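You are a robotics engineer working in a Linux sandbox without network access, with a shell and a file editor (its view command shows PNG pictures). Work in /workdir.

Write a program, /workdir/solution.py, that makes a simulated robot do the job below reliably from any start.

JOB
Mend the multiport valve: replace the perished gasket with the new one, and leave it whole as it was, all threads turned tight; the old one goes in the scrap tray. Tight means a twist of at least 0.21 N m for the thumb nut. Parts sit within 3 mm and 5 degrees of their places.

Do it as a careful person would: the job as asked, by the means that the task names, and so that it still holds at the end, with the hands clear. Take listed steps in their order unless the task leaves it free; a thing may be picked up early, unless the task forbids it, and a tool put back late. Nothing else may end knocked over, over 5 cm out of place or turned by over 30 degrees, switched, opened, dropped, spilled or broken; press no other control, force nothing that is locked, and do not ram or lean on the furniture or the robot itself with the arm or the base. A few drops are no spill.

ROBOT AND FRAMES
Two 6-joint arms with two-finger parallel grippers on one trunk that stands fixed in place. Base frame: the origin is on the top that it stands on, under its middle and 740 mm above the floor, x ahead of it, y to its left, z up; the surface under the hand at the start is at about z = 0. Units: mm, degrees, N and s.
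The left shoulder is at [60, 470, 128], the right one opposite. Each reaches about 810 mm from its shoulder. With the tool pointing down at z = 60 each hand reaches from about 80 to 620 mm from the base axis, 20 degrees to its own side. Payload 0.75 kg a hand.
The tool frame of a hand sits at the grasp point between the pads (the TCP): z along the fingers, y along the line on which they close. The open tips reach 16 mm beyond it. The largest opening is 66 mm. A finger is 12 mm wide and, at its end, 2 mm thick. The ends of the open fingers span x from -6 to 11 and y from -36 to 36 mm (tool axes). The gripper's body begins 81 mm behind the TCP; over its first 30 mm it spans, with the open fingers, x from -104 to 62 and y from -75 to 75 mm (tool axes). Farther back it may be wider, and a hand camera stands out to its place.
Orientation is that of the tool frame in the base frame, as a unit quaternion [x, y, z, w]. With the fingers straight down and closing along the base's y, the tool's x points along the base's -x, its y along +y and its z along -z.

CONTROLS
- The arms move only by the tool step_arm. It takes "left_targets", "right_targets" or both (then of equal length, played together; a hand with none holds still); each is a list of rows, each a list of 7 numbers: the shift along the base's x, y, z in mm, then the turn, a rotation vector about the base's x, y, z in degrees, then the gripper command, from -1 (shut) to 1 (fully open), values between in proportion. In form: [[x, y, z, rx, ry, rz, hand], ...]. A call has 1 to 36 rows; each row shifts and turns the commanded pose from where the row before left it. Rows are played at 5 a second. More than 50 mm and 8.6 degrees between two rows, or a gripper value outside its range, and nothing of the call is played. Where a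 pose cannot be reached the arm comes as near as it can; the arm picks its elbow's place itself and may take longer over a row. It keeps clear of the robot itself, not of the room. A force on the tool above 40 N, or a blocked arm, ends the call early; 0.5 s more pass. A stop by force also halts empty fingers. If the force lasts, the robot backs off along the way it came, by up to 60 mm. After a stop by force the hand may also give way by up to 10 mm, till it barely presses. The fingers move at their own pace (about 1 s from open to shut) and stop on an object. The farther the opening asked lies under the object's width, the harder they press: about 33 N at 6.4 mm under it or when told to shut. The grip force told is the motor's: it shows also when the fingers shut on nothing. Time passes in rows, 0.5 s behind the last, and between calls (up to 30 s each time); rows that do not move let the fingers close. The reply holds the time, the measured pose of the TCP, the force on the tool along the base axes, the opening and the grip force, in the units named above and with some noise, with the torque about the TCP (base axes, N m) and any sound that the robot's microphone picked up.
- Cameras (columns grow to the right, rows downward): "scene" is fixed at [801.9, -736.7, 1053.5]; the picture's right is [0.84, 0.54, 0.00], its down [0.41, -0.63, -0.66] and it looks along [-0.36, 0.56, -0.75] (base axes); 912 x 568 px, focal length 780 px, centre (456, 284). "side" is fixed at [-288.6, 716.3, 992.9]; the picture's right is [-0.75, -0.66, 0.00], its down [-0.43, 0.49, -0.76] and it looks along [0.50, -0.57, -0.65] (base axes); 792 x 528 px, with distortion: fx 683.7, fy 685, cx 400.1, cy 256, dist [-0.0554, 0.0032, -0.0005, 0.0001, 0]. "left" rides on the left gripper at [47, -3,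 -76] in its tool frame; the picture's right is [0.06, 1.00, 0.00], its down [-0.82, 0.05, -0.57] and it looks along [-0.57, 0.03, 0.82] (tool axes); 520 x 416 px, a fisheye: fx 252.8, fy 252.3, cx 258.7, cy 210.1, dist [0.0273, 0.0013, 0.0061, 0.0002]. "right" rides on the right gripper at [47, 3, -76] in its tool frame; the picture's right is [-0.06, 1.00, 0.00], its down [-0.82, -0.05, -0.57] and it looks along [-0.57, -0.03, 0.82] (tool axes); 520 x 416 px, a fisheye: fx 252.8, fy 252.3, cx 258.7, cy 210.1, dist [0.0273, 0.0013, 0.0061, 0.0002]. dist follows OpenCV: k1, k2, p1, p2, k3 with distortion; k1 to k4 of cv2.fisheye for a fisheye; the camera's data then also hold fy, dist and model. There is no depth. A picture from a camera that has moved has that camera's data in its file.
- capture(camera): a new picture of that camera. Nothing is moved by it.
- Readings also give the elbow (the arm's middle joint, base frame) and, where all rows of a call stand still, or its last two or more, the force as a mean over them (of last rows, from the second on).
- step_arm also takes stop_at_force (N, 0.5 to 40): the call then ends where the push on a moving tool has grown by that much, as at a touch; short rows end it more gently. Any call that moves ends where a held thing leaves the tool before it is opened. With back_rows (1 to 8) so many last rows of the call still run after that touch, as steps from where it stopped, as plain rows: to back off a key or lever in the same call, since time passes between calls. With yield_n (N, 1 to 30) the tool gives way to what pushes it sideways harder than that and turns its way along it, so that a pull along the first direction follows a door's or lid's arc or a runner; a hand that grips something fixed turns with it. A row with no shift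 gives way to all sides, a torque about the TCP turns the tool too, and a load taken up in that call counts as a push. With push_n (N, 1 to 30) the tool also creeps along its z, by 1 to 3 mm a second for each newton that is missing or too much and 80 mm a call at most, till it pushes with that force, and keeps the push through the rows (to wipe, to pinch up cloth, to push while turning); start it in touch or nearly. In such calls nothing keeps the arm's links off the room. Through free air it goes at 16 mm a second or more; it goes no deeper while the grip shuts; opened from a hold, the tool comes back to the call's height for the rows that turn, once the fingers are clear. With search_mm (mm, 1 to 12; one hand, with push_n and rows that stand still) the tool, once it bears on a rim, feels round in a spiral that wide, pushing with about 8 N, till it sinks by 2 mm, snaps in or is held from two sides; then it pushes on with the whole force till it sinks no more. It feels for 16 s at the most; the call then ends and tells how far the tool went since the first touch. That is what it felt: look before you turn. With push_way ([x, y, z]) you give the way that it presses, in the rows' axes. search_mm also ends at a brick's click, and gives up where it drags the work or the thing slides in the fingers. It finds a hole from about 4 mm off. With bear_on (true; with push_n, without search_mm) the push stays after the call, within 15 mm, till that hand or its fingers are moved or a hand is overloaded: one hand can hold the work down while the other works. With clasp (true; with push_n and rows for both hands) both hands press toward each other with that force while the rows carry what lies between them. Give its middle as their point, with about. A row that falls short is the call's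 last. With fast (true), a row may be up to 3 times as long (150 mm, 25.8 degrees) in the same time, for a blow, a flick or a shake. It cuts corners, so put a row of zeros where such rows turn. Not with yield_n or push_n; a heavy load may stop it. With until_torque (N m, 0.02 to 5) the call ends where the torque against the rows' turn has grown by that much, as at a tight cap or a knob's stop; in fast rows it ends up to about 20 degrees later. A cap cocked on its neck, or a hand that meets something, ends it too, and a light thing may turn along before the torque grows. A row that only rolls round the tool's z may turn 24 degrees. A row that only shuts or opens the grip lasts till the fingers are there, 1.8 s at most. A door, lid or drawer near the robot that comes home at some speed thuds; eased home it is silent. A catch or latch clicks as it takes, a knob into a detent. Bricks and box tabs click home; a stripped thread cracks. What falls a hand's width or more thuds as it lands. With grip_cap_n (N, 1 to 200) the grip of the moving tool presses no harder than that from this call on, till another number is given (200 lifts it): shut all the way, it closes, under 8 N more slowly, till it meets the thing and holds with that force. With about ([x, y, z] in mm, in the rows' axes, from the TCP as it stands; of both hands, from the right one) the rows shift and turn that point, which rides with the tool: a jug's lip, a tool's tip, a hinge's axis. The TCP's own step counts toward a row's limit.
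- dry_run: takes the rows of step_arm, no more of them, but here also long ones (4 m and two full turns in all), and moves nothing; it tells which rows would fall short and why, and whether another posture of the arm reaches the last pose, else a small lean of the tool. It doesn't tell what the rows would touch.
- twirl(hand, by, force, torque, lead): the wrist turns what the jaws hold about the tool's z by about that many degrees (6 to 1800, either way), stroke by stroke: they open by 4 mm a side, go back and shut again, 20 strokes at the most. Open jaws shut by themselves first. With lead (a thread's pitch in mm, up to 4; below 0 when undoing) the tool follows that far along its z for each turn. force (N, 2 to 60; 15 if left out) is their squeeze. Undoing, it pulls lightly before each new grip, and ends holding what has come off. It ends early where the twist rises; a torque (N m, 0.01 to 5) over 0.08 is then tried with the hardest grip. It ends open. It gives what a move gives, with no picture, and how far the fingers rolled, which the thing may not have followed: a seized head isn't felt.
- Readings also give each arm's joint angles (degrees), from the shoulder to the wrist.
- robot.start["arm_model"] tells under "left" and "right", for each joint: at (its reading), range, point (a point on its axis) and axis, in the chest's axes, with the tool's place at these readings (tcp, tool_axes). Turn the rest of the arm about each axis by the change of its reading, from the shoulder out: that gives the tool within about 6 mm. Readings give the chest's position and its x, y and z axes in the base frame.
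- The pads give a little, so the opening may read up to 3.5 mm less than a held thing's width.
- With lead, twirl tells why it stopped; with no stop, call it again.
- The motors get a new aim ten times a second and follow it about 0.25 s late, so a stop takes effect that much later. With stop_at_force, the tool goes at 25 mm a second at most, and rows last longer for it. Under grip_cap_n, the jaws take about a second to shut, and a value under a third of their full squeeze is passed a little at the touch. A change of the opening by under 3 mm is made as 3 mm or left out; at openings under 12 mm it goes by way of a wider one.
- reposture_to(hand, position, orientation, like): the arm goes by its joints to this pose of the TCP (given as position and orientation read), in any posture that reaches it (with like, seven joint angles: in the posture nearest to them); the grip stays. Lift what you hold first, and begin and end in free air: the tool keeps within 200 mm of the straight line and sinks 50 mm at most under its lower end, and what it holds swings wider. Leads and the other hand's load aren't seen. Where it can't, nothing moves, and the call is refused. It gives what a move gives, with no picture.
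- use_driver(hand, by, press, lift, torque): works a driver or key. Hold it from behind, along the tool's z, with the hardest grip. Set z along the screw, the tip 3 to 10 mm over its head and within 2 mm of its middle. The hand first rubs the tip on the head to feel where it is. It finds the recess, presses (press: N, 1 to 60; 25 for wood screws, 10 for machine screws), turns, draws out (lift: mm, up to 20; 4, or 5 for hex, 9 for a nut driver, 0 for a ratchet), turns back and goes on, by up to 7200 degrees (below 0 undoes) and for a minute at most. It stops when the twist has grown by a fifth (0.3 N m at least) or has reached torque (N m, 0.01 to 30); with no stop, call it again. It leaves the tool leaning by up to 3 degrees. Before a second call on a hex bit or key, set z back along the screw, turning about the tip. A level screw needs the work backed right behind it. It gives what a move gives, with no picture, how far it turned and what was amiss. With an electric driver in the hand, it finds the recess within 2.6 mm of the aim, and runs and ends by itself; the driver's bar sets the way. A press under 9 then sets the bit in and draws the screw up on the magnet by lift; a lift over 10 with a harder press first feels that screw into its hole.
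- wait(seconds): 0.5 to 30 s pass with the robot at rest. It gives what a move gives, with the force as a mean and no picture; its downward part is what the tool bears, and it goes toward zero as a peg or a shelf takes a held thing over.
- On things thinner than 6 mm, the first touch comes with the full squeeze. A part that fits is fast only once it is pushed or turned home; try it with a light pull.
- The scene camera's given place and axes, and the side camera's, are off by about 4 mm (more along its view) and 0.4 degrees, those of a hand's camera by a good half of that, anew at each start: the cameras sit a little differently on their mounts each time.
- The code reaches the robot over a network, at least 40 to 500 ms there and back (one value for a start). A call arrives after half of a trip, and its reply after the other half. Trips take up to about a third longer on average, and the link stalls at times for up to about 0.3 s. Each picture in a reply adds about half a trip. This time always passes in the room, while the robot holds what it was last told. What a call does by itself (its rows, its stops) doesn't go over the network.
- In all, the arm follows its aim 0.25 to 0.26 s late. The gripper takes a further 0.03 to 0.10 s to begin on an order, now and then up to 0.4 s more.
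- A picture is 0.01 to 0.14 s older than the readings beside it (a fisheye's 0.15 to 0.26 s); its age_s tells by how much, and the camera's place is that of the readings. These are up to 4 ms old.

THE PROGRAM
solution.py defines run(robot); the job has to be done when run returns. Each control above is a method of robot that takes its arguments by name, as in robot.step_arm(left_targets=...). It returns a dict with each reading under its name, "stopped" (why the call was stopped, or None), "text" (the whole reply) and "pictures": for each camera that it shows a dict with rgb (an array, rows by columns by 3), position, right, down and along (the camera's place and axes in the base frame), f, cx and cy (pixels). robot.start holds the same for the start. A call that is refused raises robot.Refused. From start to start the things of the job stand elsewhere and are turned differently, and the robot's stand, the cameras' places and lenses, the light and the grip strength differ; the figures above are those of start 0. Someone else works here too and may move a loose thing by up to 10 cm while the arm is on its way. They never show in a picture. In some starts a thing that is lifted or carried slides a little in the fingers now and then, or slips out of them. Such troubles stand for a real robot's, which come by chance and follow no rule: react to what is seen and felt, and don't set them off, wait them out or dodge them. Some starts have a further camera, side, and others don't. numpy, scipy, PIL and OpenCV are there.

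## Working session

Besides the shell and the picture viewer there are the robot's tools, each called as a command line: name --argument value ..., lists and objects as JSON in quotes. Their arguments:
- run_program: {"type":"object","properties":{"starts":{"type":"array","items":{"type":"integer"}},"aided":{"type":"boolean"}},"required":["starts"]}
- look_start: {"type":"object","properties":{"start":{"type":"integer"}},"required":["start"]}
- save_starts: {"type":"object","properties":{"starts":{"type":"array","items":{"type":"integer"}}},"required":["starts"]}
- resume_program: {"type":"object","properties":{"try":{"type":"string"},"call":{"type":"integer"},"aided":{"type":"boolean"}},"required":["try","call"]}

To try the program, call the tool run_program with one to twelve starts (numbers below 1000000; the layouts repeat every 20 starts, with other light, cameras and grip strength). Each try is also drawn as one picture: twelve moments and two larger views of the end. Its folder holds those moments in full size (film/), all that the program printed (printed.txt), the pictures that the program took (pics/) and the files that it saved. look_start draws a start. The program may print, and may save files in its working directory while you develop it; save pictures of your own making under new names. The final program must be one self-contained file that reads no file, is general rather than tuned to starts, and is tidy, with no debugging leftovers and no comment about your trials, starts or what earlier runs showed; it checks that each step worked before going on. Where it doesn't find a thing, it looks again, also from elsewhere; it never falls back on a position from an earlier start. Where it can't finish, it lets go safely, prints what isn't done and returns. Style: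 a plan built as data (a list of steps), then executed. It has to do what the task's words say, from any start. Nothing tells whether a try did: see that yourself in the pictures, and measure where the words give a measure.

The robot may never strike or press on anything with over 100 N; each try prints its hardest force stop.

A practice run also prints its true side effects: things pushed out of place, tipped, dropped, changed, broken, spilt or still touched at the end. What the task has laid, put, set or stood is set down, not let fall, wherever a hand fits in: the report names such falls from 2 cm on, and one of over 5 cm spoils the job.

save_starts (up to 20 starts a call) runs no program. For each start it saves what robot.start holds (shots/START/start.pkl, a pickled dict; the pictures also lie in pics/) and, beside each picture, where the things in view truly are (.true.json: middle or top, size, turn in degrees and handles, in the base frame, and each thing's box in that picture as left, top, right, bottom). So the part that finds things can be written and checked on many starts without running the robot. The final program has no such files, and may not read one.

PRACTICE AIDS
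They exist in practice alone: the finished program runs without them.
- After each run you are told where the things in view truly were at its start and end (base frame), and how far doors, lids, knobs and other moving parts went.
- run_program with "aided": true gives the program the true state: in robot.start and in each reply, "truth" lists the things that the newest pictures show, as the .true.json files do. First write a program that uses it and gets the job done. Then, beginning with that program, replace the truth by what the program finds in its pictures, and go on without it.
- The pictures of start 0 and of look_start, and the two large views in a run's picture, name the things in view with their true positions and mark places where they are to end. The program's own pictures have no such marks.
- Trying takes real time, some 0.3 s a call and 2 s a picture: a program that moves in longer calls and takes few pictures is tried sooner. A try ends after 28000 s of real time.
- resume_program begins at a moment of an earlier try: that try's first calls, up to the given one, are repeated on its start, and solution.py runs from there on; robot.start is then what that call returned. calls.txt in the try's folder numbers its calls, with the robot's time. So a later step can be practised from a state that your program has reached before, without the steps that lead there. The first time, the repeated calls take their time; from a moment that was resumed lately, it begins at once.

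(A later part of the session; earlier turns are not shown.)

```bash
cd /workdir; cat dev/find.py; cat dev/room.py
```

```text
from parts import *


# ---------------------------------------------------------------- finding things by their colours

BENCH = np.array([[-40.0, 720.0], [-600.0, 600.0]])
TRIED = []  # DEV
RIVALS = ("table", "black", "blue", "red", "card")  # the paints that every other is told from
AKIN = {"worn": "beige", "red": "socket"}           # and those that one alone is told from


def grid(bounds, cell, z=0.0):
    x, y = np.meshgrid(*(np.arange(lo, hi, cell) for lo, hi in bounds))
    return np.stack([x, y, np.full_like(x, z)], -1)


def likeness(view):
    """For each pixel, how likely each paint is, once the table has been made grey."""
    if view.likeness is None:
        uv = view.project(grid(BENCH, 8.0).reshape(-1, 3))
        seen = view.colours(uv[view.shows(uv)])
        tones = tone(seen)
        grey = seen[(np.abs(tones[:, 1:]).max(1) < 0.3) & (tones[:, 0] > 4.3)]
        gain = COLOURS[0] / np.median(grey, 0) if len(grey) > 20 else 1.0
        tones = tone(cv2.GaussianBlur(view.rgb, (0, 0), 0.7) * gain).astype(np.float32)
        odds = {}
        for name, paint in zip(PAINTS, tone(COLOURS) * [1, 0.85, 0.85] - [0.04, 0, 0]):
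            spread = np.r_[0.22, np.full(2, 0.04 + 0.28 * norm(paint[1:]))]
            odds[name] = np.exp(-0.5 * (((tones - paint) / spread).astype(np.float32) ** 2).sum(2))
        rivals = sum(odds[name] for name in RIVALS) + 0.01
        view.likeness = {name: odd / (rivals + odd * (name not in RIVALS) + odds.get(AKIN.get(name), 0))
                         for name, odd in odds.items()}
    return view.likeness


def plan_view(view, image, points, unseen):
    """What a picture-sized map holds at a grid of points."""
    local = apply(inv(view.T), points.reshape(-1, 3))
    uv = view.pixels(local).reshape(*points.shape[:2], 2)
    ahead = local[:, 2].reshape(points.shape[:2]) > 5
    return np.where(view.shows(uv) & ahead, view.colours(uv, image), unseen).astype(np.float32)


def stencils(solids, paints):
    """A model from above: the size of a cell, and for each telling paint and level a stencil that sums to zero."""
    eye = np.array([0, 0, 2e4])
    corners = outline(solids, eye, 10.0)[0]
    radius, height = np.hypot(*corners[:, :2].T).max(), corners[:, 2].max()
    cell, margin = max(2.0, radius / 32), 6 + 0.1 * radius
    half = int((radius + margin) / cell + 1) * cell
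    cells = grid([(-half, half + 1)] * 2, cell)
    rays = cells.reshape(-1, 3) - eye
    rays /= np.linalg.norm(rays, axis=1)[:, None]
    far, paint, _ = cast(solids, eye, rays)
    z, paint = (eye[2] + far * rays[:, 2]).reshape(cells.shape[:2]), paint.reshape(cells.shape[:2])
    level, found = np.round(z / max(10.0, height / 6)), []
    around = cv2.getStructuringElement(cv2.MORPH_ELLIPSE, (2 * int(margin / cell) + 1,) * 2)
    paints = [name for name in paints if (paint == PAINTS.index(name)).any()]
    for name in paints:
        mine = paint == PAINTS.index(name)
        parts = [mine & (level == k) for k in np.unique(level[mine])]
        parts = [part for part in parts if part.sum() > 0.1 * mine.sum()]
        for part in parts:
            beside = (cv2.dilate(part.astype(np.uint8), around) > 0) & ~mine
            stencil = part / part.sum() - beside / max(beside.sum(), 1)
            share = part.sum() / sum(p.sum() for p in parts) / len(paints)
            found.append((name, z[part].mean(), (share * stencil).astype(np.float32)))
    return cell, found


def candidates(view, solids, paints, turns, bounds, count=3):
    """The upright poses, best first, at which a model's colours show in a view, with their scores."""
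    cell, parts = stencils(solids, paints)
    size = len(parts[0][2])
    bounds = np.array(bounds) + np.array([-0.5, 0.5]) * size * cell
    maps = [plan_view(view, likeness(view)[name], grid(bounds, cell, z), 0.2) for name, z, _ in parts]
    best, yaws = np.zeros_like(maps[0]), np.zeros_like(maps[0])
    for yaw in turns:
        M = cv2.getRotationMatrix2D(((size - 1) / 2,) * 2, -yaw, 1.0)
        score = sum(cv2.filter2D(image, -1, cv2.warpAffine(stencil, M, (size, size)))
                    for image, (_, _, stencil) in zip(maps, parts))
        yaws[score > best] = yaw
        best = np.maximum(best, score)
    rim, found = size // 2, []
    best[:rim], best[-rim:], best[:, :rim], best[:, -rim:] = 0, 0, 0, 0
    for _ in range(count):
        _, score, _, (i, j) = cv2.minMaxLoc(best)
        found.append((flat(*(bounds[:, 0] + [i * cell, j * cell]), 0, yaws[j, i]), score))
        cv2.circle(best, (i, j), size // 4, 0, -1)
    return found


def guesses(view, kind, bounds, level=0.0, count=3):
    """The poses, with their scores, at which a thing of this kind may lie on a level."""
    found = []
    for rest in kind.rests:
        period = kind.period if abs(rest[2, 2]) > 0.999 else 360
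        solids, turns = placed(kind.sketch or kind.at(rest).solids, raised(rest, level)), np.arange(0, period or 1, 430 / kind.size)
        found += [(T @ raised(rest, level), score) for T, score in candidates(view, solids, kind.paints, turns, bounds, count)]
    return [guess for guess in found if guess[1] > 0.08]


def best_first(guessed):
    return sorted(guessed, key=lambda guess: -guess[1])


@cache
def marks(kind):
    """Points on a thing that should show a paint, and points beside them that should not, with their weights."""
    cell, parts = stencils(kind.sketch or kind.solids, kind.paints)
    found = []
    for name, z, stencil in parts:
        half = len(stencil) // 2 * cell
        points = grid([(-half, half + 1)] * 2, cell, z)
        for side in (stencil > 0, stencil < 0):
            chosen = np.random.default_rng(0).permutation(points[side])[:60]
            found += [(name, chosen, stencil[side].sum())] if len(chosen) else []
    return found


def painted(view, kind, places, turns):
    """How well a thing's colours show at each of many places and rotation matrices."""
    maps, turns = likeness(view), turns.transpose(0, 2, 1)
    return sum(weight * plan_view(view, maps[name], points @ turns + places[:, None], 0.2).mean(1)
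               for name, points, weight in marks(kind))


def tilted(view, kind, T, count=4000):
    """The poses near a guess, tilted and raised as on something else, at which a thing's colours show best."""
    random, middle = np.random.default_rng(0), kind.middle(T)[:3, 3]
    ray = view.T[:3, 3] - apply(T, middle)
    places = apply(T, middle) + random.uniform(0, 40, (count, 1)) * ray / ray[2]
    turns = Rotation.from_euler("z", random.uniform(0, 360, (count, 1)))
    for spread in (1.0, 0.45, 0.3, 0.2, 0.12, 0.08):
        places = places + random.normal(0, 10 * spread, (count, 3))
        turns = Rotation.from_rotvec(random.normal(0, 20 * spread, (count, 3)), degrees=True) * turns
        scores = painted(view, kind, places - turns.apply(middle), turns.as_matrix())
        best = np.repeat(scores.argsort()[::-1][:count // 25], 25)
        places, turns, scores = places[best], turns[best], scores[best]
    found = []
    for place, R, score in zip(places[::25], turns.as_matrix()[::25], scores[::25]):
        T = pose(place - R @ middle, R)
        if all(norm(twist(inv(T) @ other)) > 14 for other, _ in found):
            found.append((T, score))
    return found[:4]


def overlap(view, kind, T, others):
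    """Of the pixels round a thing that show its paints or should, the share that does both."""
    uv = view.project(apply(T, kind.shell))
    uv = grid(np.c_[uv.min(0) - 6, uv.max(0) + 6], max(1.0, np.ptp(uv, axis=0).max() / 60))[..., :2].reshape(-1, 2)
    eye, rays = view.T[:3, 3], view.rays(uv) @ view.T[:3, :3].T
    far, paint, _ = cast(placed(kind.sketch or kind.at(T).solids, T), eye, rays)
    hidden = cast([solid for other in others for solid in placed(other.solids, other.T)], eye, rays)[0] < far - 2
    both = either = 0.0
    for name in kind.paints:
        due, shown = paint == PAINTS.index(name), view.colours(uv, likeness(view)[name])[:] * view.shows(uv) * ~hidden
        both, either = both + (due * shown).sum(), either + np.maximum(due * view.shows(uv) * ~hidden, shown).sum()
    return both / max(either, 1.0)


def find(view, kind, guessed, others=(), least=0.5):
    """Of the guesses, the thing whose edges a view shows best, with at least this share of them; or None."""
    found = []
    for T, score in (guess for guess in guessed if guess[1] > 0.17):
        height = apply(T, kind.shell)[:, 2].min()
        if not kind.rests_at(T):
            doubt = [7, 7, 12, 10, 10, 8]
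        else:
            doubt = [7, 7, 2, 1, 1, 6] if height < 20 else [7, 7, 5, 5, 5, 6]
        thing = Thing(kind.at(T).solids, T, doubt, pivot=kind.middle(T))
        packing = [Thing(kind.packing, flat(*T[:2, 3]), None, False)] if kind.packing and 6 < height < 20 else []
        fit(view, [thing, *others, *packing], None, (10, 6, 4, 2.5, 2))
        thing.score = score  # DEV
        TRIED.append(thing)  # DEV
        enough = max(20, 0.4 * kind.size * view.focal[0] / norm(T[:3, 3] - view.T[:3, 3]))
        if thing.seen >= enough and thing.support > least:
            found.append((thing.support + 3 * overlap(view, kind, thing.T, others) + 0.2 * kind.rests_at(T), thing))
    return max(found, key=lambda pair: pair[0])[1] if found else None


class Floor:
    """Which parts of the table the pictures have shown bare, and which like paper."""
    CELL = 5.0
    BOUNDS = np.array([[-100.0, 900.0], [-700.0, 700.0]])

    def __init__(self):
        self.points = grid(self.BOUNDS, self.CELL)
        self.bare, self.paper = np.zeros((2, *self.points.shape[:2]), np.float32)

    def add(self, view):
        maps = likeness(view)
        self.bare = np.maximum(self.bare, plan_view(view, maps["table"] * (1 - maps["paper"]), self.points, 0))
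        self.paper = np.maximum(self.paper, plan_view(view, maps["paper"], self.points, 0))

    def at(self, image, points):
        i, j = np.round((points[..., :2] - self.BOUNDS[:, 0]) / self.CELL).astype(int).T
        return image[np.clip(j, 0, image.shape[0] - 1), np.clip(i, 0, image.shape[1] - 1)].T

    def leaflet(self):
        """Where a sheet of the leaflet's width stands facing the robot, with bare table before and beside it."""
        image = cv2.GaussianBlur(self.paper * (1 - self.bare) - self.bare, (0, 0), 1.0)
        front, side = np.linspace(-195, 195, 14), np.linspace(-85, -35, 4)
        rims = [np.array([(-96 + d, y, 0) for y in front] + [(x, s * (210 - d), 0) for x in side for s in (1, -1)])
                for d in (10, -14)]
        places, best = grid([(250, 760), (-300, 300)], self.CELL).reshape(-1, 1, 3), (0.0, None)
        for yaw in np.arange(-45, 46, 3.0):
            inner, outer = (self.at(image, places + rim @ turn("z", yaw).T).mean(1) for rim in rims)
            k = (inner - outer).argmax()
            best = max(best, (inner[k] - outer[k], flat(*places[k, 0], yaw)), key=lambda pair: pair[0])
        self.score = best[0]  # DEV
        return best[1] if best[0] > 0.45 else None
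from arm import *


# ---------------------------------------------------------------- planning

FINGER_CUTS = [(16, -1, 10.5, 2.5), (11, -3, 11, 4.5), (6, -5, 11.5, 6.5), (-6, -9, 13.5, 12), (-20, -14, 16, 18),
               (-35, -20, 19, 25), (-50, -25, 20, 32), (-66, -25, 22, 38)]  # z, x from and to, thickness
FINGER = np.array([(x, y, z) for z, x0, x1, thick in FINGER_CUTS for x in np.linspace(x0, x1, 3) for y in (0, thick)])
HOUSING = np.vstack([np.reshape(np.meshgrid(*(np.linspace(lo, hi, (hi - lo) // 26 + 2) for lo, hi in box)), (3, -1)).T
                     for box in [((-30, 25), (-75, 75), (-111, -81)), ((-104, -30), (-25, 25), (-140, -90)),
                                 ((30, 62), (-12, 12), (-105, -70)), ((-30, 30), (-30, 30), (-230, -130))]])
LEANS = [(0, 8, -8), (15, -15), (22, -22), (30, -30), (38, -38), (46, -46)]
RISES = (0, 35, 75, 130, 200)
FAR = 60.0


def hand_at(gap):
    """Points on the hand, in the tool frame."""
    finger = FINGER + [0, gap / 2, 0]
    return np.vstack([finger, finger * [1, -1, 1], HOUSING])


MARGINS = np.interp(-hand_at(0)[:, 2], [-16, 10, 80], [0.5, 3, 10])


def grasps(kind, T, lean):
    """The tool's poses, leant this far from the vertical, on a thing that has the pose T; in the thing's frame."""
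    hand, found = hand_at(kind.opening), []
    for grip in kind.grips:
        up = (T @ grip)[2, :3]
        slant = np.degrees(np.arctan2(up[0], up[2])) if up[2] < 0.9 else 0.0
        tool = T @ grip @ leaning(slant + lean, kind.pad, PAD_ASIDE)
        rise = max(0.05 * abs(lean), 2.5 - apply(tool, hand)[:, 2].min())
        grasp = inv(T) @ raised(tool, rise)
        if (up[2] > 0.9 or abs(up[1]) < 0.2) and rise < 9 and (distance(kind.solids, apply(grasp, hand)) > MARGINS).all():
            found.append(grasp)
    return found


@dataclass(eq=False)
class Part:
    """A thing in the room. Its state is fixed, seated, loose, astray, held or lost."""
    name: str
    T: np.ndarray
    state: str
    turns: float = 0.0  # how far a nut is from tight

    def __post_init__(self):
        self.kind = KINDS[self.name]


class Room:
    """Where everything is, and the grasps and ways that keep clear of it."""

    def __init__(self, arms):
        self.arms, self.floor = arms, Floor()
        self.parts = {name: Part(name, flat(300, 300 if name == "new gasket" else -300), "lost") for name in KINDS}
        self.parts["robot"] = Part("robot", np.eye(4), "fixed")

    def standing(self, *but):
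        return [part for part in self.parts.values() if part.state not in ("held", "lost") and part not in but]

    def space(self, points, but=None, far=FAR):
        """How far each point is from the standing things, far at the most."""
        space = np.full(len(points), far)
        for part in self.standing(but):
            local = apply(inv(part.T), points)
            near = np.linalg.norm(local, axis=1) < part.kind.size + far
            if near.any():
                space[near] = np.minimum(space[near], distance(part.kind.solids, local[near]))
        return space

    def clearance(self, T, gap, but=None, arm=None):
        """How much room the hand has to spare at a pose; with the arm's load, however it swings, if an arm is given."""
        points, margins = hand_at(gap), MARGINS
        if arm and arm.load:
            swings = (-90, -45, 0, 45, 90) if arm.load.kind.hang else (0,)
            load = np.vstack([apply(arm.swung(angle), arm.load.kind.shell[::3]) for angle in swings])
            points, margins = np.vstack([points, load]), np.r_[margins, np.zeros(len(load))]
        points = apply(T, points)
        return float((np.minimum(self.space(points, but), points[:, 2]) - margins).min())

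    def reach(self, arm, part, T, slack=1.0):
        """Joint angles over the tool pose T, if the hand can get down to the part from there; else None."""
        low = arm.solve(T, None, slack) if T[2, 2] < -0.55 else None
        high = None if low is None else arm.solve(raised(T, part.kind.lift), low, slack - 0.3)
        if high is None or min(self.clearance(raised(T, z), part.kind.opening, part) for z in (0, 20)) < 5 * (slack - 1):
            return None
        return high

    def deliver(self, arm, part, grasp, goals, slack=1.0):
        """Of groups of goals for a part, the best in the first group that this grasp reaches, and the joints over it."""
        for group in goals:
            options = [(goal, self.reach(arm, part, goal @ grasp, slack)) for goal in group]
            options = [option for option in options if option[1] is not None]
            if options:
                return min(options, key=lambda option: effort(option[1]))
        return None

    def choose(self, part, goals):
        """The arm and the least leaning grasp that take a part to one of the arm's goals, and the joints over it."""
        goals = {arm: goals(arm) for arm in self.arms}
        for leans in LEANS:
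            options = [(arm, grasp, self.reach(arm, part, part.T @ grasp), abs(lean))
                       for lean in leans for grasp in grasps(part.kind, part.T, lean) for arm in self.arms]
            for arm, grasp, q, _ in sorted((o for o in options if o[2] is not None), key=lambda o: effort(o[2]) + 3 * o[3]):
                if self.deliver(arm, part, grasp, goals[arm]):
                    return arm, grasp, q
        return None

    def rightable(self, arm, part, T):
        """Whether a part at the pose T is the right way up, or can be taken with a good lean toward that."""
        top = part.kind.stages[0][2, :3]
        return max(T[2, 2], T[2, :3] @ top) > 0.9 or any(
            self.reach(arm, part, T @ grasp) is not None
            for lean in (38, -38) for grasp in grasps(part.kind, T, lean) if -grasp[:3, 2] @ top > T[2, :3] @ top)

    def spots(self, part, rest, arm, count=10):
        """Groups of poses on free, bare table where the arm can lay a part down, the nearest to the valve first."""
        radius = np.hypot(*apply(rest, part.kind.shell)[:, :2].T).max()
        places = np.array([arm.shoulder * [1, 1, 0] + polar(reach, arm.outward * bearing)
                           for reach in range(240, 520, 20) for bearing in range(-72, 20, 3)])
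        disc = np.array([polar(r, a) for r in np.linspace(0.3, 1, 4) * (radius + 15) for a in range(0, 360, 20)])
        spare = self.space(places + [0, 0, 8], part, radius + (60.0 if tilt_of(rest) < 15 else 130.0)) - radius
        cost = np.linalg.norm(places - self.parts["body"].T[:3, 3], axis=1) - 3 * spare
        cramped = self.space(places + [0, 0, 180], part, 140.0) < 135
        cost[cramped | (spare < 30) | (np.abs(places[:, 1]) + radius > 580)] = np.inf
        cost[self.floor.at(self.floor.bare > 0.45, places[:, None] + disc).mean(1) < 0.9] = np.inf
        groups = []
        while len(groups) < count and np.isfinite(cost.min()):
            place = places[cost.argmin()]
            poses = [flat(*place, yaw) @ rest for yaw in range(0, 360, 45)]
            groups.append([T for T in poses if self.rightable(arm, part, T)])
            cost[np.linalg.norm(places - place, axis=1) < 45] = np.inf
        return groups

    def draw(self, arm):
        """The tool's poses that draw a swung load over its far end, on a free spot, till it lies the right way up."""
        part, swing = arm.load, arm.slant
        shell, level = part.kind.shell, arm.swung(-swing)
        tip = shell[np.linalg.norm(apply(inv(arm.pads) @ arm.hold, shell), axis=1).argmax()]
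        for steepest in (60, 85, 100):
            for goal in sum(self.spots(part, part.kind.rests[0], arm), []):
                poses = []
                for share in np.linspace(1, 0, 19):
                    T = goal @ inv(level) @ arm.swung(share * np.clip(swing, -steepest, steepest) - swing)
                    shift = [*(apply(goal, tip) - apply(T, tip))[:2], -apply(T, shell)[:, 2].min()]
                    poses.append(pose(shift) @ T @ inv(arm.swung((share - 1) * swing)))
                if all(self.reach(arm, part, raised(T, 3)) is not None for T in poses[::-6]):
                    return poses
        raise Trouble(f"there is no place to lay the {part.name} down")

    def vantage(self, arm, point, away, roll=0.0):
        """Joint angles at which the tool points at a place from that far away; or None."""
        for lean in (0, 15, -15, 30, -30, 45, -45):
            poses = [flat(*point, yaw) @ leaning(lean, away) for yaw in range(0, 360, 20)]
            options = [(arm.solve(T, None, 1.0), T) for T in poses]
            for q, T in sorted((o for o in options if o[0] is not None), key=lambda o: abs(o[0][5] - roll)):
                if self.clearance(T, OPEN, None, arm) > 20:
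                    return q
        return None

    def sweep(self, nut, seat):
        """The arm, grasp and range of yaws of the strokes that turn a nut best."""
        options = []
        for lean in (0, 12, -12, 20, -20, 28, -28, 36, -36, 44, -44):
            grasp = nut.kind.grips[0] @ leaning(lean, nut.kind.pad)
            for arm in self.arms:
                poses = [seat @ flat(0, 0, 0, yaw) @ grasp for yaw in range(0, 360, 10)]
                q, first = None, 0
                for k, T in enumerate(poses * 2):
                    q = arm.solve(raised(T, THREAD), q, 0.9)
                    if q is None or self.clearance(T, nut.kind.opening, nut) < 0:
                        q, first = None, k + 1
                    elif k - first >= 4:
                        options.append((10 * (k - first) + 0.1 * q[2], arm, grasp, (10 * first, 10 * k)))
            if any(option[0] > 110 for option in options):
                break
        return max(options, key=lambda option: option[0])[1:] if options else None

    def walk(self, arm, corners, wanted):
        """Joint angles, row by row, through the corners, slow where there is little room; None if there is too little.

        Near its two ends the way may be as narrow as they are.
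        """
        path, corners = [arm.q], list(corners)
        ends = [(arm.true(q)[:3, 3], self.clearance(arm.true(q), arm.gap, None, arm)) for q in (arm.q, corners[-1])]
        while corners and len(path) < 200:
            here, J = arm.true(path[-1]), arm.chain(path[-1])[1]
            room, aways = self.clearance(here, arm.gap, None, arm), [norm(here[:3, 3] - end) for end, _ in ends]
            if room < min(wanted, *(least - 3 + 0.1 * away for away, (_, least) in zip(aways, ends))):
                return None
            ahead, pace = corners[0] - path[-1], np.clip(min(room, 10 + 0.6 * min(aways)), 8, 42)
            rows = max(norm(J[:3] @ ahead) / pace, norm(J[3:] @ ahead) / 8)
            step = ahead / rows if rows > 1 else corners.pop(0) - path[-1]
            if np.abs(step).max() > 1e-6:
                path.append(path[-1] + step)
        return None if corners else path[1:] or path

    def route(self, arm, goal):
        """The lowest free way to the joint angles of the goal."""
        ups, downs = ({rise: arm.lifted(q, rise) for rise in RISES} for q in (arm.q, goal))
        for wanted in (18, 8):
            for up, down in sorted(((a, b) for a in RISES for b in RISES), key=sum):
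                path = self.walk(arm, [ups[up], downs[down], goal], wanted)
                if path:
                    return path
        raise Trouble(f"no free way for the {arm.side} arm")


def effort(q):
    """How awkward a posture is: a straight elbow and a wound wrist count against it."""
    return 0.5 * abs(q[5]) + 0.5 * abs(q[3]) - min(q[2], 80)
```

```bash
cd /workdir; cat dev/arm.py; cat dev/devrun.py | head -80
```

```text
from find import *


# ---------------------------------------------------------------- arms

JOINTS = [0, 1, 3, 4, 5, 6]
PLAY = np.array([0.14, 0.74, 0.46, 0.14, 0.23, 0.19])  # degrees that friction lets each joint trail its command
SAG = np.array([0.0, 0.12, 0.08, 0.04, 0.0, 0.0])      # each joint's give, by its lever under the hand's weight
SLACK = np.array([1.5, 3.0, 6.0, 5.0, 5.0, 5.0])       # degrees that plans keep away from the joints' limits
SLEW = 76.5                                            # beyond this the first joint meets the trunk
CROOK = 8.0                                            # the wrist stays bent this far to one side
STRETCH = 26.0                                         # the elbow is too straight for fine work under this angle
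DOWN = pose(R=np.diag([-1.0, 1.0, -1.0]))
OPEN = 66.0
PAD_ASIDE = 3.0  # how far along the tool's x the middle of the pads lies


class Trouble(Exception):
    """A step did not go as planned."""


def heading(T):
    """The yaw of a tool pose, told by the line on which the fingers close."""
    return float(np.degrees(np.arctan2(-T[0, 1], T[1, 1])))


def gap_between(A, B):
    """The shift and turn, along the base's axes, that lead from A to B."""
    return twist(pose(B[:3, 3] - A[:3, 3], B[:3, :3] @ A[:3, :3].T))


def between(A, B, share):
    step = nudge(gap_between(A, B) * share)
    return pose(A[:3, 3] + step[:3, 3], step[:3, :3] @ A[:3, :3])


def leaning(lean, ahead, aside=0.0):
    """The tool's pose, leant about its closing line, when its point (aside, 0, ahead) is at the origin."""
    return pose(R=turn("y", lean)) @ DOWN @ pose((-aside, 0, -ahead))


class Arm:
    """One arm: its kinematics, the error of its readings as learnt from pictures, and its moves."""

    def __init__(self, robot, side):
        self.robot, self.side = robot, side
        model = robot.start["arm_model"][side]
        chest = pose(robot.start["chest position"])
        self.zero, self.limits = np.array(model["at"])[JOINTS], np.array(model["range"])[JOINTS] + [2.0, -2.0]
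        self.limits[0, 1], self.limits[4, 0] = SLEW, CROOK
        self.axes = np.array(model["axis"], float)[JOINTS]
        self.axes /= np.linalg.norm(self.axes, axis=1)[:, None]
        self.points = apply(chest, np.array(model["point"])[JOINTS])
        self.tool = chest @ pose(model["tcp"], Rotation.from_matrix(np.array(model["tool_axes"]).T).as_matrix())
        self.shoulder, self.outward = self.points[1], np.sign(self.points[1][1])
        self.wrist = apply(inv(self.tool), self.points[4])
        self.length = norm(self.points[2] - self.points[1]) + norm(self.points[4] - self.points[2])
        self.error = np.zeros(12)
        self.covariance = np.diag(np.array([1.0, 1.0, 1.0, 3.0, 3.0, 3.0, 14.0, 14.0, 4.0, 0.7, 0.7, 2.0]) ** 2)
        self.mount = mount_of(side)
        self.lag, self.opening, self.told = np.zeros(6), OPEN, OPEN
        self.load, self.grasp, self.hold, self.heard = None, None, None, ""
        self.read(robot.start)

    def read(self, reply):
        self.q = np.array(reply[self.side + "_joint angles"], float)[JOINTS]
        T, J = self.chain(self.q)
        miss = np.array(reply[self.side + "_position"]) - T[:3, 3]
        self.q += np.clip(J[:3].T @ np.linalg.solve(J[:3] @ J[:3].T + 30 * np.eye(3), miss), -0.05, 0.05)
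        self.gap, self.borne = reply[self.side + "_finger_gap"], reply[self.side + "_force"][2]
        self.wrist_torque = float(np.array(reply[self.side + "_torque"]) @ T[:3, 2])
        self.heard += str(reply.get("heard", ""))
        self.reply = reply  # DEV

    # -- kinematics

    def chain(self, q):
        """The tool's pose at these joint angles, as the robot reads it, and its Jacobian per degree."""
        T, axes, points = np.eye(4), np.zeros((6, 3)), np.zeros((6, 3))
        for j, (axis, point) in enumerate(zip(self.axes, self.points)):
            axes[j], points[j] = T[:3, :3] @ axis, T[:3, :3] @ point + T[:3, 3]
            R = cv2.Rodrigues(axis * np.radians(q[j] - self.zero[j]))[0]
            T = T @ pose(point - R @ point, R)
        T = T @ self.tool
        return T, np.vstack([np.radians(np.cross(axes, T[:3, 3] - points).T), axes.T])

    def stand(self, error):
        """The error of the arm's stand, as a pose."""
        return pose(self.points[0]) @ nudge(error[6:]) @ pose(-self.points[0])

    def true(self, q, error=None):
        error = self.error if error is None else error
        return self.stand(error) @ self.chain(q + error[:6])[0]

    @property
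    def T(self):
        return self.true(self.q)

    def learn(self, T, covariance):
        """Take in that the tool is truly at T; the covariance is along the tool's axes."""
        here = self.T
        H = np.array([twist(inv(here) @ self.true(self.q, self.error + 0.01 * e)) for e in np.eye(12)]).T / 0.01
        self.covariance += np.diag(np.array([0, 0, 0, 0.04, 0.04, 0.04, 0.2, 0.2, 0.2, 0, 0, 0]) ** 2)
        noise = 2 * covariance + np.diag(np.array([0.15, 0.15, 0.15, 0.05, 0.05, 0.05]) ** 2)
        gain = self.covariance @ H.T @ np.linalg.inv(H @ self.covariance @ H.T + noise)
        self.error += gain @ twist(inv(here) @ T)
        self.covariance = (np.eye(12) - gain @ H) @ self.covariance

    def solve(self, T, near=None, slack=0.0):
        """Joint angles that put the tool truly at T, going on from those given as near; or None."""
        goal = inv(self.stand(self.error)) @ T
        out, was = apply(goal, self.wrist) - self.shoulder, self.points[4] - self.shoulder
        bearing = np.degrees(np.arctan2(out[1], out[0]) - np.arctan2(was[1], was[0]))
        slew = self.zero[0] + bearing * self.axes[0, 2]
        if norm(out) > self.length or slew - self.error[0] > SLEW + 0.5:
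            return None
        if near is None:
            q = np.array([slew, 10.0, 70.0, 0.0, 90.0, 0.0])
            now, J = self.chain(q)
            q[5] = wrap(heading(goal) - heading(now)) * np.sign(J[5, 5])
        else:
            q = near + self.error[:6]
        for _ in range(25):
            now, J = self.chain(q)
            miss = gap_between(now, goal)
            if np.abs(miss).max() < 0.005:
                bent, q = q[2] > STRETCH + 16 * slack, q - self.error[:6]
                q[5] = wrap(q[5]) if near is None else q[5]
                inside = (q > self.limits[:, 0] + slack * SLACK) & (q < self.limits[:, 1] - slack * SLACK)
                return q if bent and inside.all() else None
            step = np.linalg.solve(J.T @ J + 1e-4 * np.eye(6), J.T @ miss)
            q = q + step / max(1.0, np.abs(step).max() / 25)
            q[2] = max(q[2], STRETCH - 10)
        return None

    def lifted(self, q, height):
        """Joint angles straight over those given; where that is out of reach, with the shoulder raised instead."""
        above = self.solve(raised(self.true(q), height), q, 0.5) if height else q
        reared = q + height / 8 * np.array([0, -1, 0, 0, np.cos(np.radians(q[3])), 0])
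        return np.clip(reared, *self.limits.T) if above is None else above

    def trace(self, poses):
        """Joint angles through these poses, one after the other."""
        path = [self.q]
        for T in poses:
            path.append(self.solve(T, path[-1], -0.3))
            if path[-1] is None:
                raise Trouble(f"the {self.side} hand cannot reach {np.round(T[:3, 3])}")
        return path[1:]

    def line(self, goal, pace):
        """Joint angles along the straight line to the goal, pace mm a row."""
        here, step = self.T, gap_between(self.T, goal)
        count = int(max(norm(step[:3]) / pace, norm(step[3:]) / np.clip(pace / 2, 1, 7.5))) + 1
        return self.trace([between(here, goal, (k + 1) / count) for k in range(count)])

    # -- the load: grasp is the tool's pose on it as it was taken, hold its pose in the tool frame now

    @property
    def pads(self):
        return pose((PAD_ASIDE, 0, self.load.kind.pad))

    @property
    def swing(self):
        """How far the load has turned about the line on which the fingers close."""
        return twist(self.hold @ self.grasp)[4]

    @property
    def slant(self):
        """How far the load is turned about that line from being upright under an upright hand."""
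        return float(np.degrees(np.arctan2(-self.hold[0, 2], -self.hold[2, 2])))

    def swung(self, angle):
        """The hold, were the load to swing that much further."""
        return self.pads @ pose(R=turn("y", angle)) @ inv(self.pads) @ self.hold

    # -- moves

    def command(self, q):
        """The commanded pose under which the arm hangs at these joint angles."""
        return self.chain(q + SAG * self.chain(q)[1][2])[0]

    def play(self, steps, **options):
        """Play rows; a change of the opening comes first, in a row of its own."""
        steps = [np.zeros(6)] * (self.opening != self.told) + list(steps)
        rows, self.told = [[*(float(x) for x in step), self.opening / 33 - 1] for step in steps], self.opening
        reply = self.robot.step_arm(**{self.side + "_targets": rows}, **options)
        self.read(reply)
        if reply["stopped"]:
            self.lag = np.zeros(6)
            if not options.keys() & {"until_torque", "search_mm", "stop_at_force"}:
                raise Trouble(reply["stopped"])
        return reply["stopped"]

    def follow(self, path, rest=0, touching=False, **options):
        """Lead the joints along a path, commanding each beyond its friction's play.

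        What is left between command and arm counts as a press if the hand is touching, else as the arm's own error.
        """
        q, lag, steps, marks = self.q, self.lag, [], []
        aim = self.command(q + lag)
        first = np.clip(lag + 12 * (path[0] - q), -PLAY, PLAY)
        if np.abs(first - lag).max() > 0.3 and not touching:
            path = [q] + list(path)
        for goal in path:
            lag = np.clip(lag + 12 * (goal - q), -PLAY, PLAY) if goal is not q else lag + 0.85 * (first - lag)
            q, before = goal, aim
            aim = self.command(q + lag)
            step = gap_between(before, aim)
            parts = int(max(norm(step[:3]) / 49, norm(step[3:]) / 8.5)) + 1
            steps += [step / parts] * parts
            marks += [q + lag] * parts
        steps += [np.zeros(6)] * rest
        marks += marks[-1:] * rest
        for k in range(0, len(steps), 35):
            before = self.q
            if self.play(steps[k:k + 35], **options):
                return True
            self.lag = marks[k:k + 35][-1] - self.q
            if not touching:
                self.lag = np.clip(self.lag, -PLAY, PLAY)
                self.lag += 0.5 * (np.abs(self.q - before) > 0.15) * (lag - self.lag)
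        return False

    def move(self, goal, pace=8.0, rest=2, touching=False):
        self.follow(self.line(goal, pace), rest, touching)

    def rise(self, height):
        self.follow(list(np.linspace(self.q, self.lifted(self.q, height), int(height / 6) + 2)[1:]), rest=2)

    def settle(self, goal, aside, up, point=(0, 0, 0)):
        """Correct what friction has left over on the way to a pose, till a point of the tool is this near to it."""
        for _ in range(4):
            d = gap_between(self.T @ pose(point), goal @ pose(point))
            if norm(d[:2]) < aside and abs(d[2]) < up and norm(d[3:]) < 0.5 + 0.5 * aside:
                break
            self.move(goal)

    def press(self, force, rows, **options):
        """Push down with a force. The call that ends it with a stop brings the command back to the arm."""
        if not self.play([np.zeros(6)] * rows, push_n=force, push_way=[0, 0, -1], **options):
            self.play([np.array([0, 0, -1.0, 0, 0, 0])] * 6, stop_at_force=0.5)

    def pull(self, force):
        """Pull up on what the fingers are shut on, by steps, till it resists with this force; tell whether it came away."""
        low = self.T
        for height in (6, 10, 14, 18, 22):
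            self.move(raised(low, height), 3.0, 1, touching=True)
            say("pull", height, gap_between(low, self.T)[:3], self.borne)  # DEV
            if self.T[2, 3] - low[2, 3] > 3.5:
                return True
            if -self.borne > force:
                break
        self.relax()
        return False

    def relax(self):
        """Take the command back to where the arm is, so that it presses on nothing."""
        self.play([gap_between(self.command(self.q + self.lag), self.command(self.q))])
        self.lag = np.zeros(6)

    def grip(self, opening, cap=200.0):
        self.opening = opening
        self.play([np.zeros(6)], grip_cap_n=cap)

    def view(self):
        """A new picture of the hand's camera, placed where the camera is thought to be."""
        view = View(self.robot.capture(camera=self.side)["pictures"][self.side])
        view.T = self.T @ self.mount
        hide_fingers(view, self.mount, self.gap)
        return view


# DEV runner
import time as _time, copy as _copy
TRUE = {'lever': ('selector lever', (-26, 0, 10)), 'cover': ('valve cover', (18, 0, 25)), 'rotor': ('valve rotor', (0, 0, 33)),
        'old gasket': ('perished gasket', (0, 0, 4)), 'new gasket': ('new gasket', (0, 0, 4)), 'tray': ('scrap tray', (0, 0, 16)),
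        'leaflet': ('leaflet', (0, 0, 133)), **{n: ('thumb nut', (0, 0, 23)) for n in NUTS}}
_ROBOT = None
def truth_of(part, T=None):
    if not _ROBOT.truth or part.name not in TRUE: return ''
    name, off = TRUE[part.name]; T = part.T if T is None else T; c = apply(T, off)
    ts = sorted((t for t in _ROBOT.truth if t['name'] == name), key=lambda t: norm(np.array(t['centre']) - c))
    if not ts: return 'unseen'
    t = ts[0]; return f"true {[int(x) for x in t['centre']]} y{wrap(t['yaw'] + 90):.0f} t{t['tilt']} err {c - np.array(t['centre'])}"
def _n(): return f'#{_ROBOT.n + BASE} t={_ROBOT.time:.0f}'
_VIEWS = {}
def note_view(job, arm):
    _VIEWS[_ROBOT.n + BASE] = dict(side=arm.side, T=arm.T, mount=arm.mount, gap=arm.gap, load=arm.load.name if arm.load else None, parts={n: (p.T.copy(), p.state) for n, p in job.parts.items()})
def note_look(job, arm, things, shift, before, target):
    say(_n(), 'look', arm.side, 'arm', twist(inv(before) @ arm.T), ' '.join(f'{p.name}:{t.seen}/{t.support:.2f}' for p, t in things.items() if t.seen or p in (target, arm.load)))
    for p in (target, arm.load):
        if p in things: say('      ', p.name, 'moved', twist(inv(p.T) @ shift @ things[p].T), 'at', (shift @ things[p].T)[:3, 3], f'y{yaw_of(things[p].T):.0f} t{tilt_of(things[p].T):.1f}', truth_of(p, shift @ things[p].T))
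def note_spot(job, part, thing):
    say(_n(), 'spot', part.name, *((thing.T[:3, 3], f'y{yaw_of(thing.T):.0f} t{tilt_of(thing.T):.0f}', thing.seen, thing.support, thing.score, truth_of(part, thing.T)) if thing else ('none',)))
def note_arm(job, arm, what, part):
    say(_n(), what, part.name, arm.side, 'T', arm.T[:3, 3], f'head {heading(arm.T):.0f} lean {180 - tilt_of(arm.T):.0f}', 'q', arm.q.round(0), 'gap', arm.gap)
def note_sink(job, arm, goal, height):
    d = arm.T @ arm.hold
    say(_n(), f'   sink {height:.1f}', d[:3, 3] - goal[:3, 3], 'F', arm.reply[arm.side + '_force'])
def note_swing(sp, shut, stopped):
    a = sp.arm
    say(_n(), f'   swing {"shut" if shut else "open"} yaw {sp.yaw:.0f} turns {sp.nut.turns:.2f} tq {-a.wrist_torque:.2f}', 'off', gap_between(a.T @ pose((0, 0, 6.5)), sp.pose(sp.yaw, sp.nut.turns) @ pose((0, 0, 6.5))), 'gap', a.gap, 'F', a.reply[a.side + '_force'], 'STOP' if stopped else '')
def _freeze(m):
    d = dict(busy=m.busy.side if m.busy else None, floor=(m.room.floor.bare.astype(np.float16), m.room.floor.paper.astype(np.float16)),
             parts={n: {k: v for k, v in p.__dict__.items() if k != 'kind'} for n, p in m.parts.items()},
             arms=[{k: (v.name if k == 'load' and v else v) for k, v in a.__dict__.items() if k not in ('robot', 'reply')} for a in m.arms])
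    return _copy.deepcopy(d)
def _thaw(robot, d):
    m = Mechanic.__new__(Mechanic); m.robot = robot; m.arms = []
    for ad in d['arms']:
        a = Arm.__new__(Arm); a.__dict__.update(ad); a.robot = robot; m.arms.append(a)
        if 'left_position' in robot.start: a.read(robot.start)
    m.room = Room(m.arms); m.parts = m.room.parts; m.body = m.parts['body']
    m.room.floor.bare, m.room.floor.paper = (x.astype(np.float32) for x in d['floor'])
    for n, pd in d['parts'].items(): m.parts[n].__dict__.update(pd)
    for a in m.arms: a.load = m.parts[a.load] if a.load else None
    m.busy = next((a for a in m.arms if a.side == d['busy']), None)
    return m
def print(*a): say('PRINT', *a); _builtins.print(*a)
BASE = 0
_RNG = np.random.default_rng(); _travel = Mechanic.travel; _DROPPED = set(); _STEP = [0]
def _dropping(self, arm, q):
    if not (DROP and arm.load and _STEP[0] not in _DROPPED and _RNG.random() < DROP.get(arm.load.name.rstrip(' 123'), 0)):
        return _travel(self, arm, q)
    _DROPPED.add(_STEP[0]); path = self.room.route(arm, q); k = int(_RNG.integers(1, len(path) + 1))
    aim = arm.command(arm.q + arm.lag); rows = []
    for j, p in enumerate(path[:k + 3] + path[-1:] * max(0, k + 3 - len(path))):
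        new = arm.command(p); step = gap_between(aim, new); aim = new; n = int(max(norm(step[:3]) / 49, norm(step[3:]) / 8.5)) + 1
        rows += [[*map(float, step / n), -1.0 if j < k else (arm.load.kind.width + 9) / 33 - 1]] * n
    for j in range(0, len(rows), 36): arm.read(arm.robot.step_arm(**{arm.side + '_targets': rows[j:j + 36]}))
    arm.lag = np.zeros(6); arm.grip(0.0)
    say(_n(), 'INJECT', arm.load.name, k, len(path), (arm.T @ arm.hold)[:3, 3], 'gap', arm.gap)
    raise Trouble('injected')
Mechanic.travel = _dropping
def _tumble(m, name):
    part = m.parts[name]
    if name == 'cover':
        arm, goal = m.carry(part, partial(m.room.spots, part, pose((0, 0, 68), turn('y', -98))))
        arm.move(raised(goal, 25) @ inv(arm.hold)); arm.grip(OPEN); arm.move(arm.T @ pose((0, 0, -40)))
    else:
        arm, goal = m.carry(part, partial(m.room.spots, part, part.kind.rests[0]))
        arm.move(arm.T @ pose(R=turn('x', _RNG.uniform(-25, 25)))); arm.grip(part.kind.opening)
    part.T, part.state, arm.load = goal, 'lost', None
    arm.rise(60)
def _scenario(m, name, count):
    part = m.parts[name]
    for k in range(count):
        say(f'---- tumble {k} {_n()}')
        if not m.attempt(_tumble, name): break
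        m.look(m.busy); before = truth_of(part).split(' err')[0]; n = _ROBOT.n
```

```bash
cd /workdir; for s in 1 3 4; do echo == $s; grep -nE "CYCLE|spot|not |gone" runs/042_start$s/say.txt | cut -c1-200 | head -24; done
```

```text
== 1
8:#13 t=25 spot new gasket [208.7 280.7  10. ] y42 t0 191 0.94 0.39 true [211, 283, 16] y-29 t0 err [-2.3 -2.3 -2. ]
9:#13 t=25 spot tray none
11:#15 t=31 spot tray none
13:#17 t=35 spot tray none
18:#26 t=52 spot tray [ 128.  -241.2    0.5] y52 t0 82 0.80 0.58 true [129, -236, 16] y-38 t0 err [-1.  -5.2  0.5]
51:#74 t=132 spot lever [318.4 451.4  -0.6] y129 t4 51 0.87 0.86 true [337, 434, 9] y128 t4 err [-2.1 -3.4 -1.2]
67:PRINT CYCLE true [337, 434, 9] y128 t4 -> True true [361, 409, 9] y135 t4 25 calls
103:#151 t=260 spot lever [325.4 515.1   0.5] y86 t8 53 0.91 0.7697645 true [325, 491, 10] y-93 t179 err [-2.5 -2.3 -1.1]
118:PRINT CYCLE true [325, 491, 10] y-93 t179 -> True true [313, 427, 10] y177 t179 24 calls
132:#192 t=329 spot lever [350.8 413.9  14.3] y18 t90 58 0.89 0.85 true [327, 419, 12] y-73 t90 err [-3.8 -3.4 -0.6]
151:#217 t=374 spot lever [385.  483.9  -0.3] y39 t3 51 0.96 0.87 true [368, 470, 9] y39 t4 err [-3.6 -2.9 -0.9]
166:PRINT CYCLE true [327, 419, 12] y-73 t90 -> True true [314, 429, 9] y-1 t4 51 calls
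179:#260 t=442 spot lever [330.5 449.3  -0.5] y52 t3 51 0.85 0.87 true [317, 431, 9] y52 t4 err [-2.8 -2.7 -1. ]
194:PRINT CYCLE true [317, 431, 9] y52 t4 -> True true [314, 430, 9] y-1 t4 25 calls
208:#303 t=511 spot lever [344.9 428.3  -0.6] y-48 t3 49 0.89 0.85 true [330, 450, 9] y-48 t4 err [-2.9 -2.  -1.2]
223:PRINT CYCLE true [330, 450, 9] y-48 t4 -> True true [321, 446, 9] y-42 t4 25 calls
== 3
8:#13 t=34 spot new gasket [356.6 164.3   3.9] y43 t1 87 0.61 0.3204105 true [348, 163, 16] y43 t0 err [ 8.5  1.3 -8.1]
9:#13 t=34 spot tray none
11:#15 t=41 spot tray none
13:#17 t=45 spot tray none
18:#26 t=66 spot tray [ 239.2 -315.7   -0.2] y34 t0 87 0.77 0.61 true [236, -319, 16] y34 t0 err [ 3.2  3.1 -0.2]
50:#76 t=150 spot lever [ 461.1 -169.9   -1.1] y-21 t4 49 0.92 0.83 true [432, -165, 9] y-21 t4 err [ 4.3  4.7 -1.7]
66:PRINT CYCLE true [432, -165, 9] y-21 t4 -> True true [386, -185, 9] y1 t4 25 calls
79:#120 t=224 spot lever [ 384.1 -195.9   -0.9] y-145 t4 67 0.95 0.84 true [401, -186, 9] y-145 t4 err [ 4.9  5.2 -1.5]
94:PRINT CYCLE true [401, -186, 9] y-145 t4 -> True true [433, -165, 9] y-135 t4 26 calls
107:#163 t=297 spot lever [ 467.6 -235.4   -1.6] y-88 t4 50 0.91 0.84 true [462, -214, 9] y-88 t4 err [ 4.6  5.2 -2.2]
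123:PRINT CYCLE true [462, -214, 9] y-88 t4 -> True true [433, -165, 9] y-137 t4 26 calls
136:#206 t=369 spot lever [ 365.9 -213.1   -0.7] y-164 t4 75 0.86 0.74 true [386, -210, 10] y16 t179 err [ 5.5  4.2 -2.3]
152:PRINT CYCLE true [386, -210, 10] y16 t179 -> True true [440, -183, 10] y0 t179 28 calls
168:#250 t=442 spot lever [ 437.9 -179.8   -0.2] y13 t4 44 0.90 0.77 true [408, -190, 10] y-166 t179 err [ 4.1  3.9 -1.8]
183:PRINT CYCLE true [408, -190, 10] y-166 t179 -> True true [388, -184, 10] y-179 t179 24 calls
== 4
8:#13 t=35 spot new gasket [197.  268.3   9.9] y9 t0 190 0.94 0.39 true [188, 271, 16] y9 t0 err [ 9.  -2.8 -2.1]
9:#13 t=35 spot tray none
11:#15 t=42 spot tray none
13:#17 t=46 spot tray none
18:#26 t=68 spot tray [ 174.6 -236.3   -3.2] y51 t0 101 0.96 0.53 true [169, -233, 16] y-39 t0 err [ 5.6 -3.2 -3.2]
50:#74 t=155 spot lever [ 399.1 -244.    -0.8] y-57 t4 51 0.80 0.83 true [378, -217, 9] y-56 t4 err [ 6.6 -4.7 -1.4]
65:PRINT CYCLE true [378, -217, 9] y-56 t4 -> True true [427, -217, 9] y-136 t4 25 calls
78:#114 t=230 spot lever [ 460.7 -328.9   -0.6] y-83 t3 36 0.80 0.72 true [451, -297, 10] y97 t179 err [ 6.4 -5.5 -2.2]
93:PRINT CYCLE true [451, -297, 10] y97 t179 -> True true [426, -217, 10] y45 t179 25 calls
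106:#158 t=308 spot lever [ 378.3 -207.6   -0.4] y106 t3 44 0.79 0.75 true [379, -228, 10] y-74 t179 err [ 6.7 -5.1 -2. ]
121:PRINT CYCLE true [379, -228, 10] y-74 t179 -> True true [389, -254, 10] y-135 t179 27 calls
134:#201 t=386 spot lever [ 419.  -233.4   19.3] y87 t180 79 0.75 0.81 true [412, -253, 10] y-93 t179 err [ 5.7 -6.3 -0.7]
153:#225 t=440 spot lever [ 481.7 -333.8   19.9] y-0 t180 96 0.84 0.80 true [451, -328, 10] y-180 t179 err [ 4.7 -5.7 -0.1]
178:#257 t=504 spot lever [ 413.5 -244.5   -0.7] y-88 t4 49 0.77 0.71 true [407, -213, 10] y91 t179 err [ 5.8 -4.9 -2.3]
194:PRINT CYCLE true [412, -253, 10] y-93 t179 -> True true [425, -217, 10] y45 t179 81 calls
207:#301 t=583 spot lever [ 414.6 -248.6   -0.7] y-111 t4 59 0.87 0.83 true [418, -219, 9] y-110 t4 err [ 6.  -4.7 -1.4]
222:PRINT CYCLE true [418, -219, 9] y-110 t4 -> True true [426, -216, 9] y-135 t4 24 calls
```

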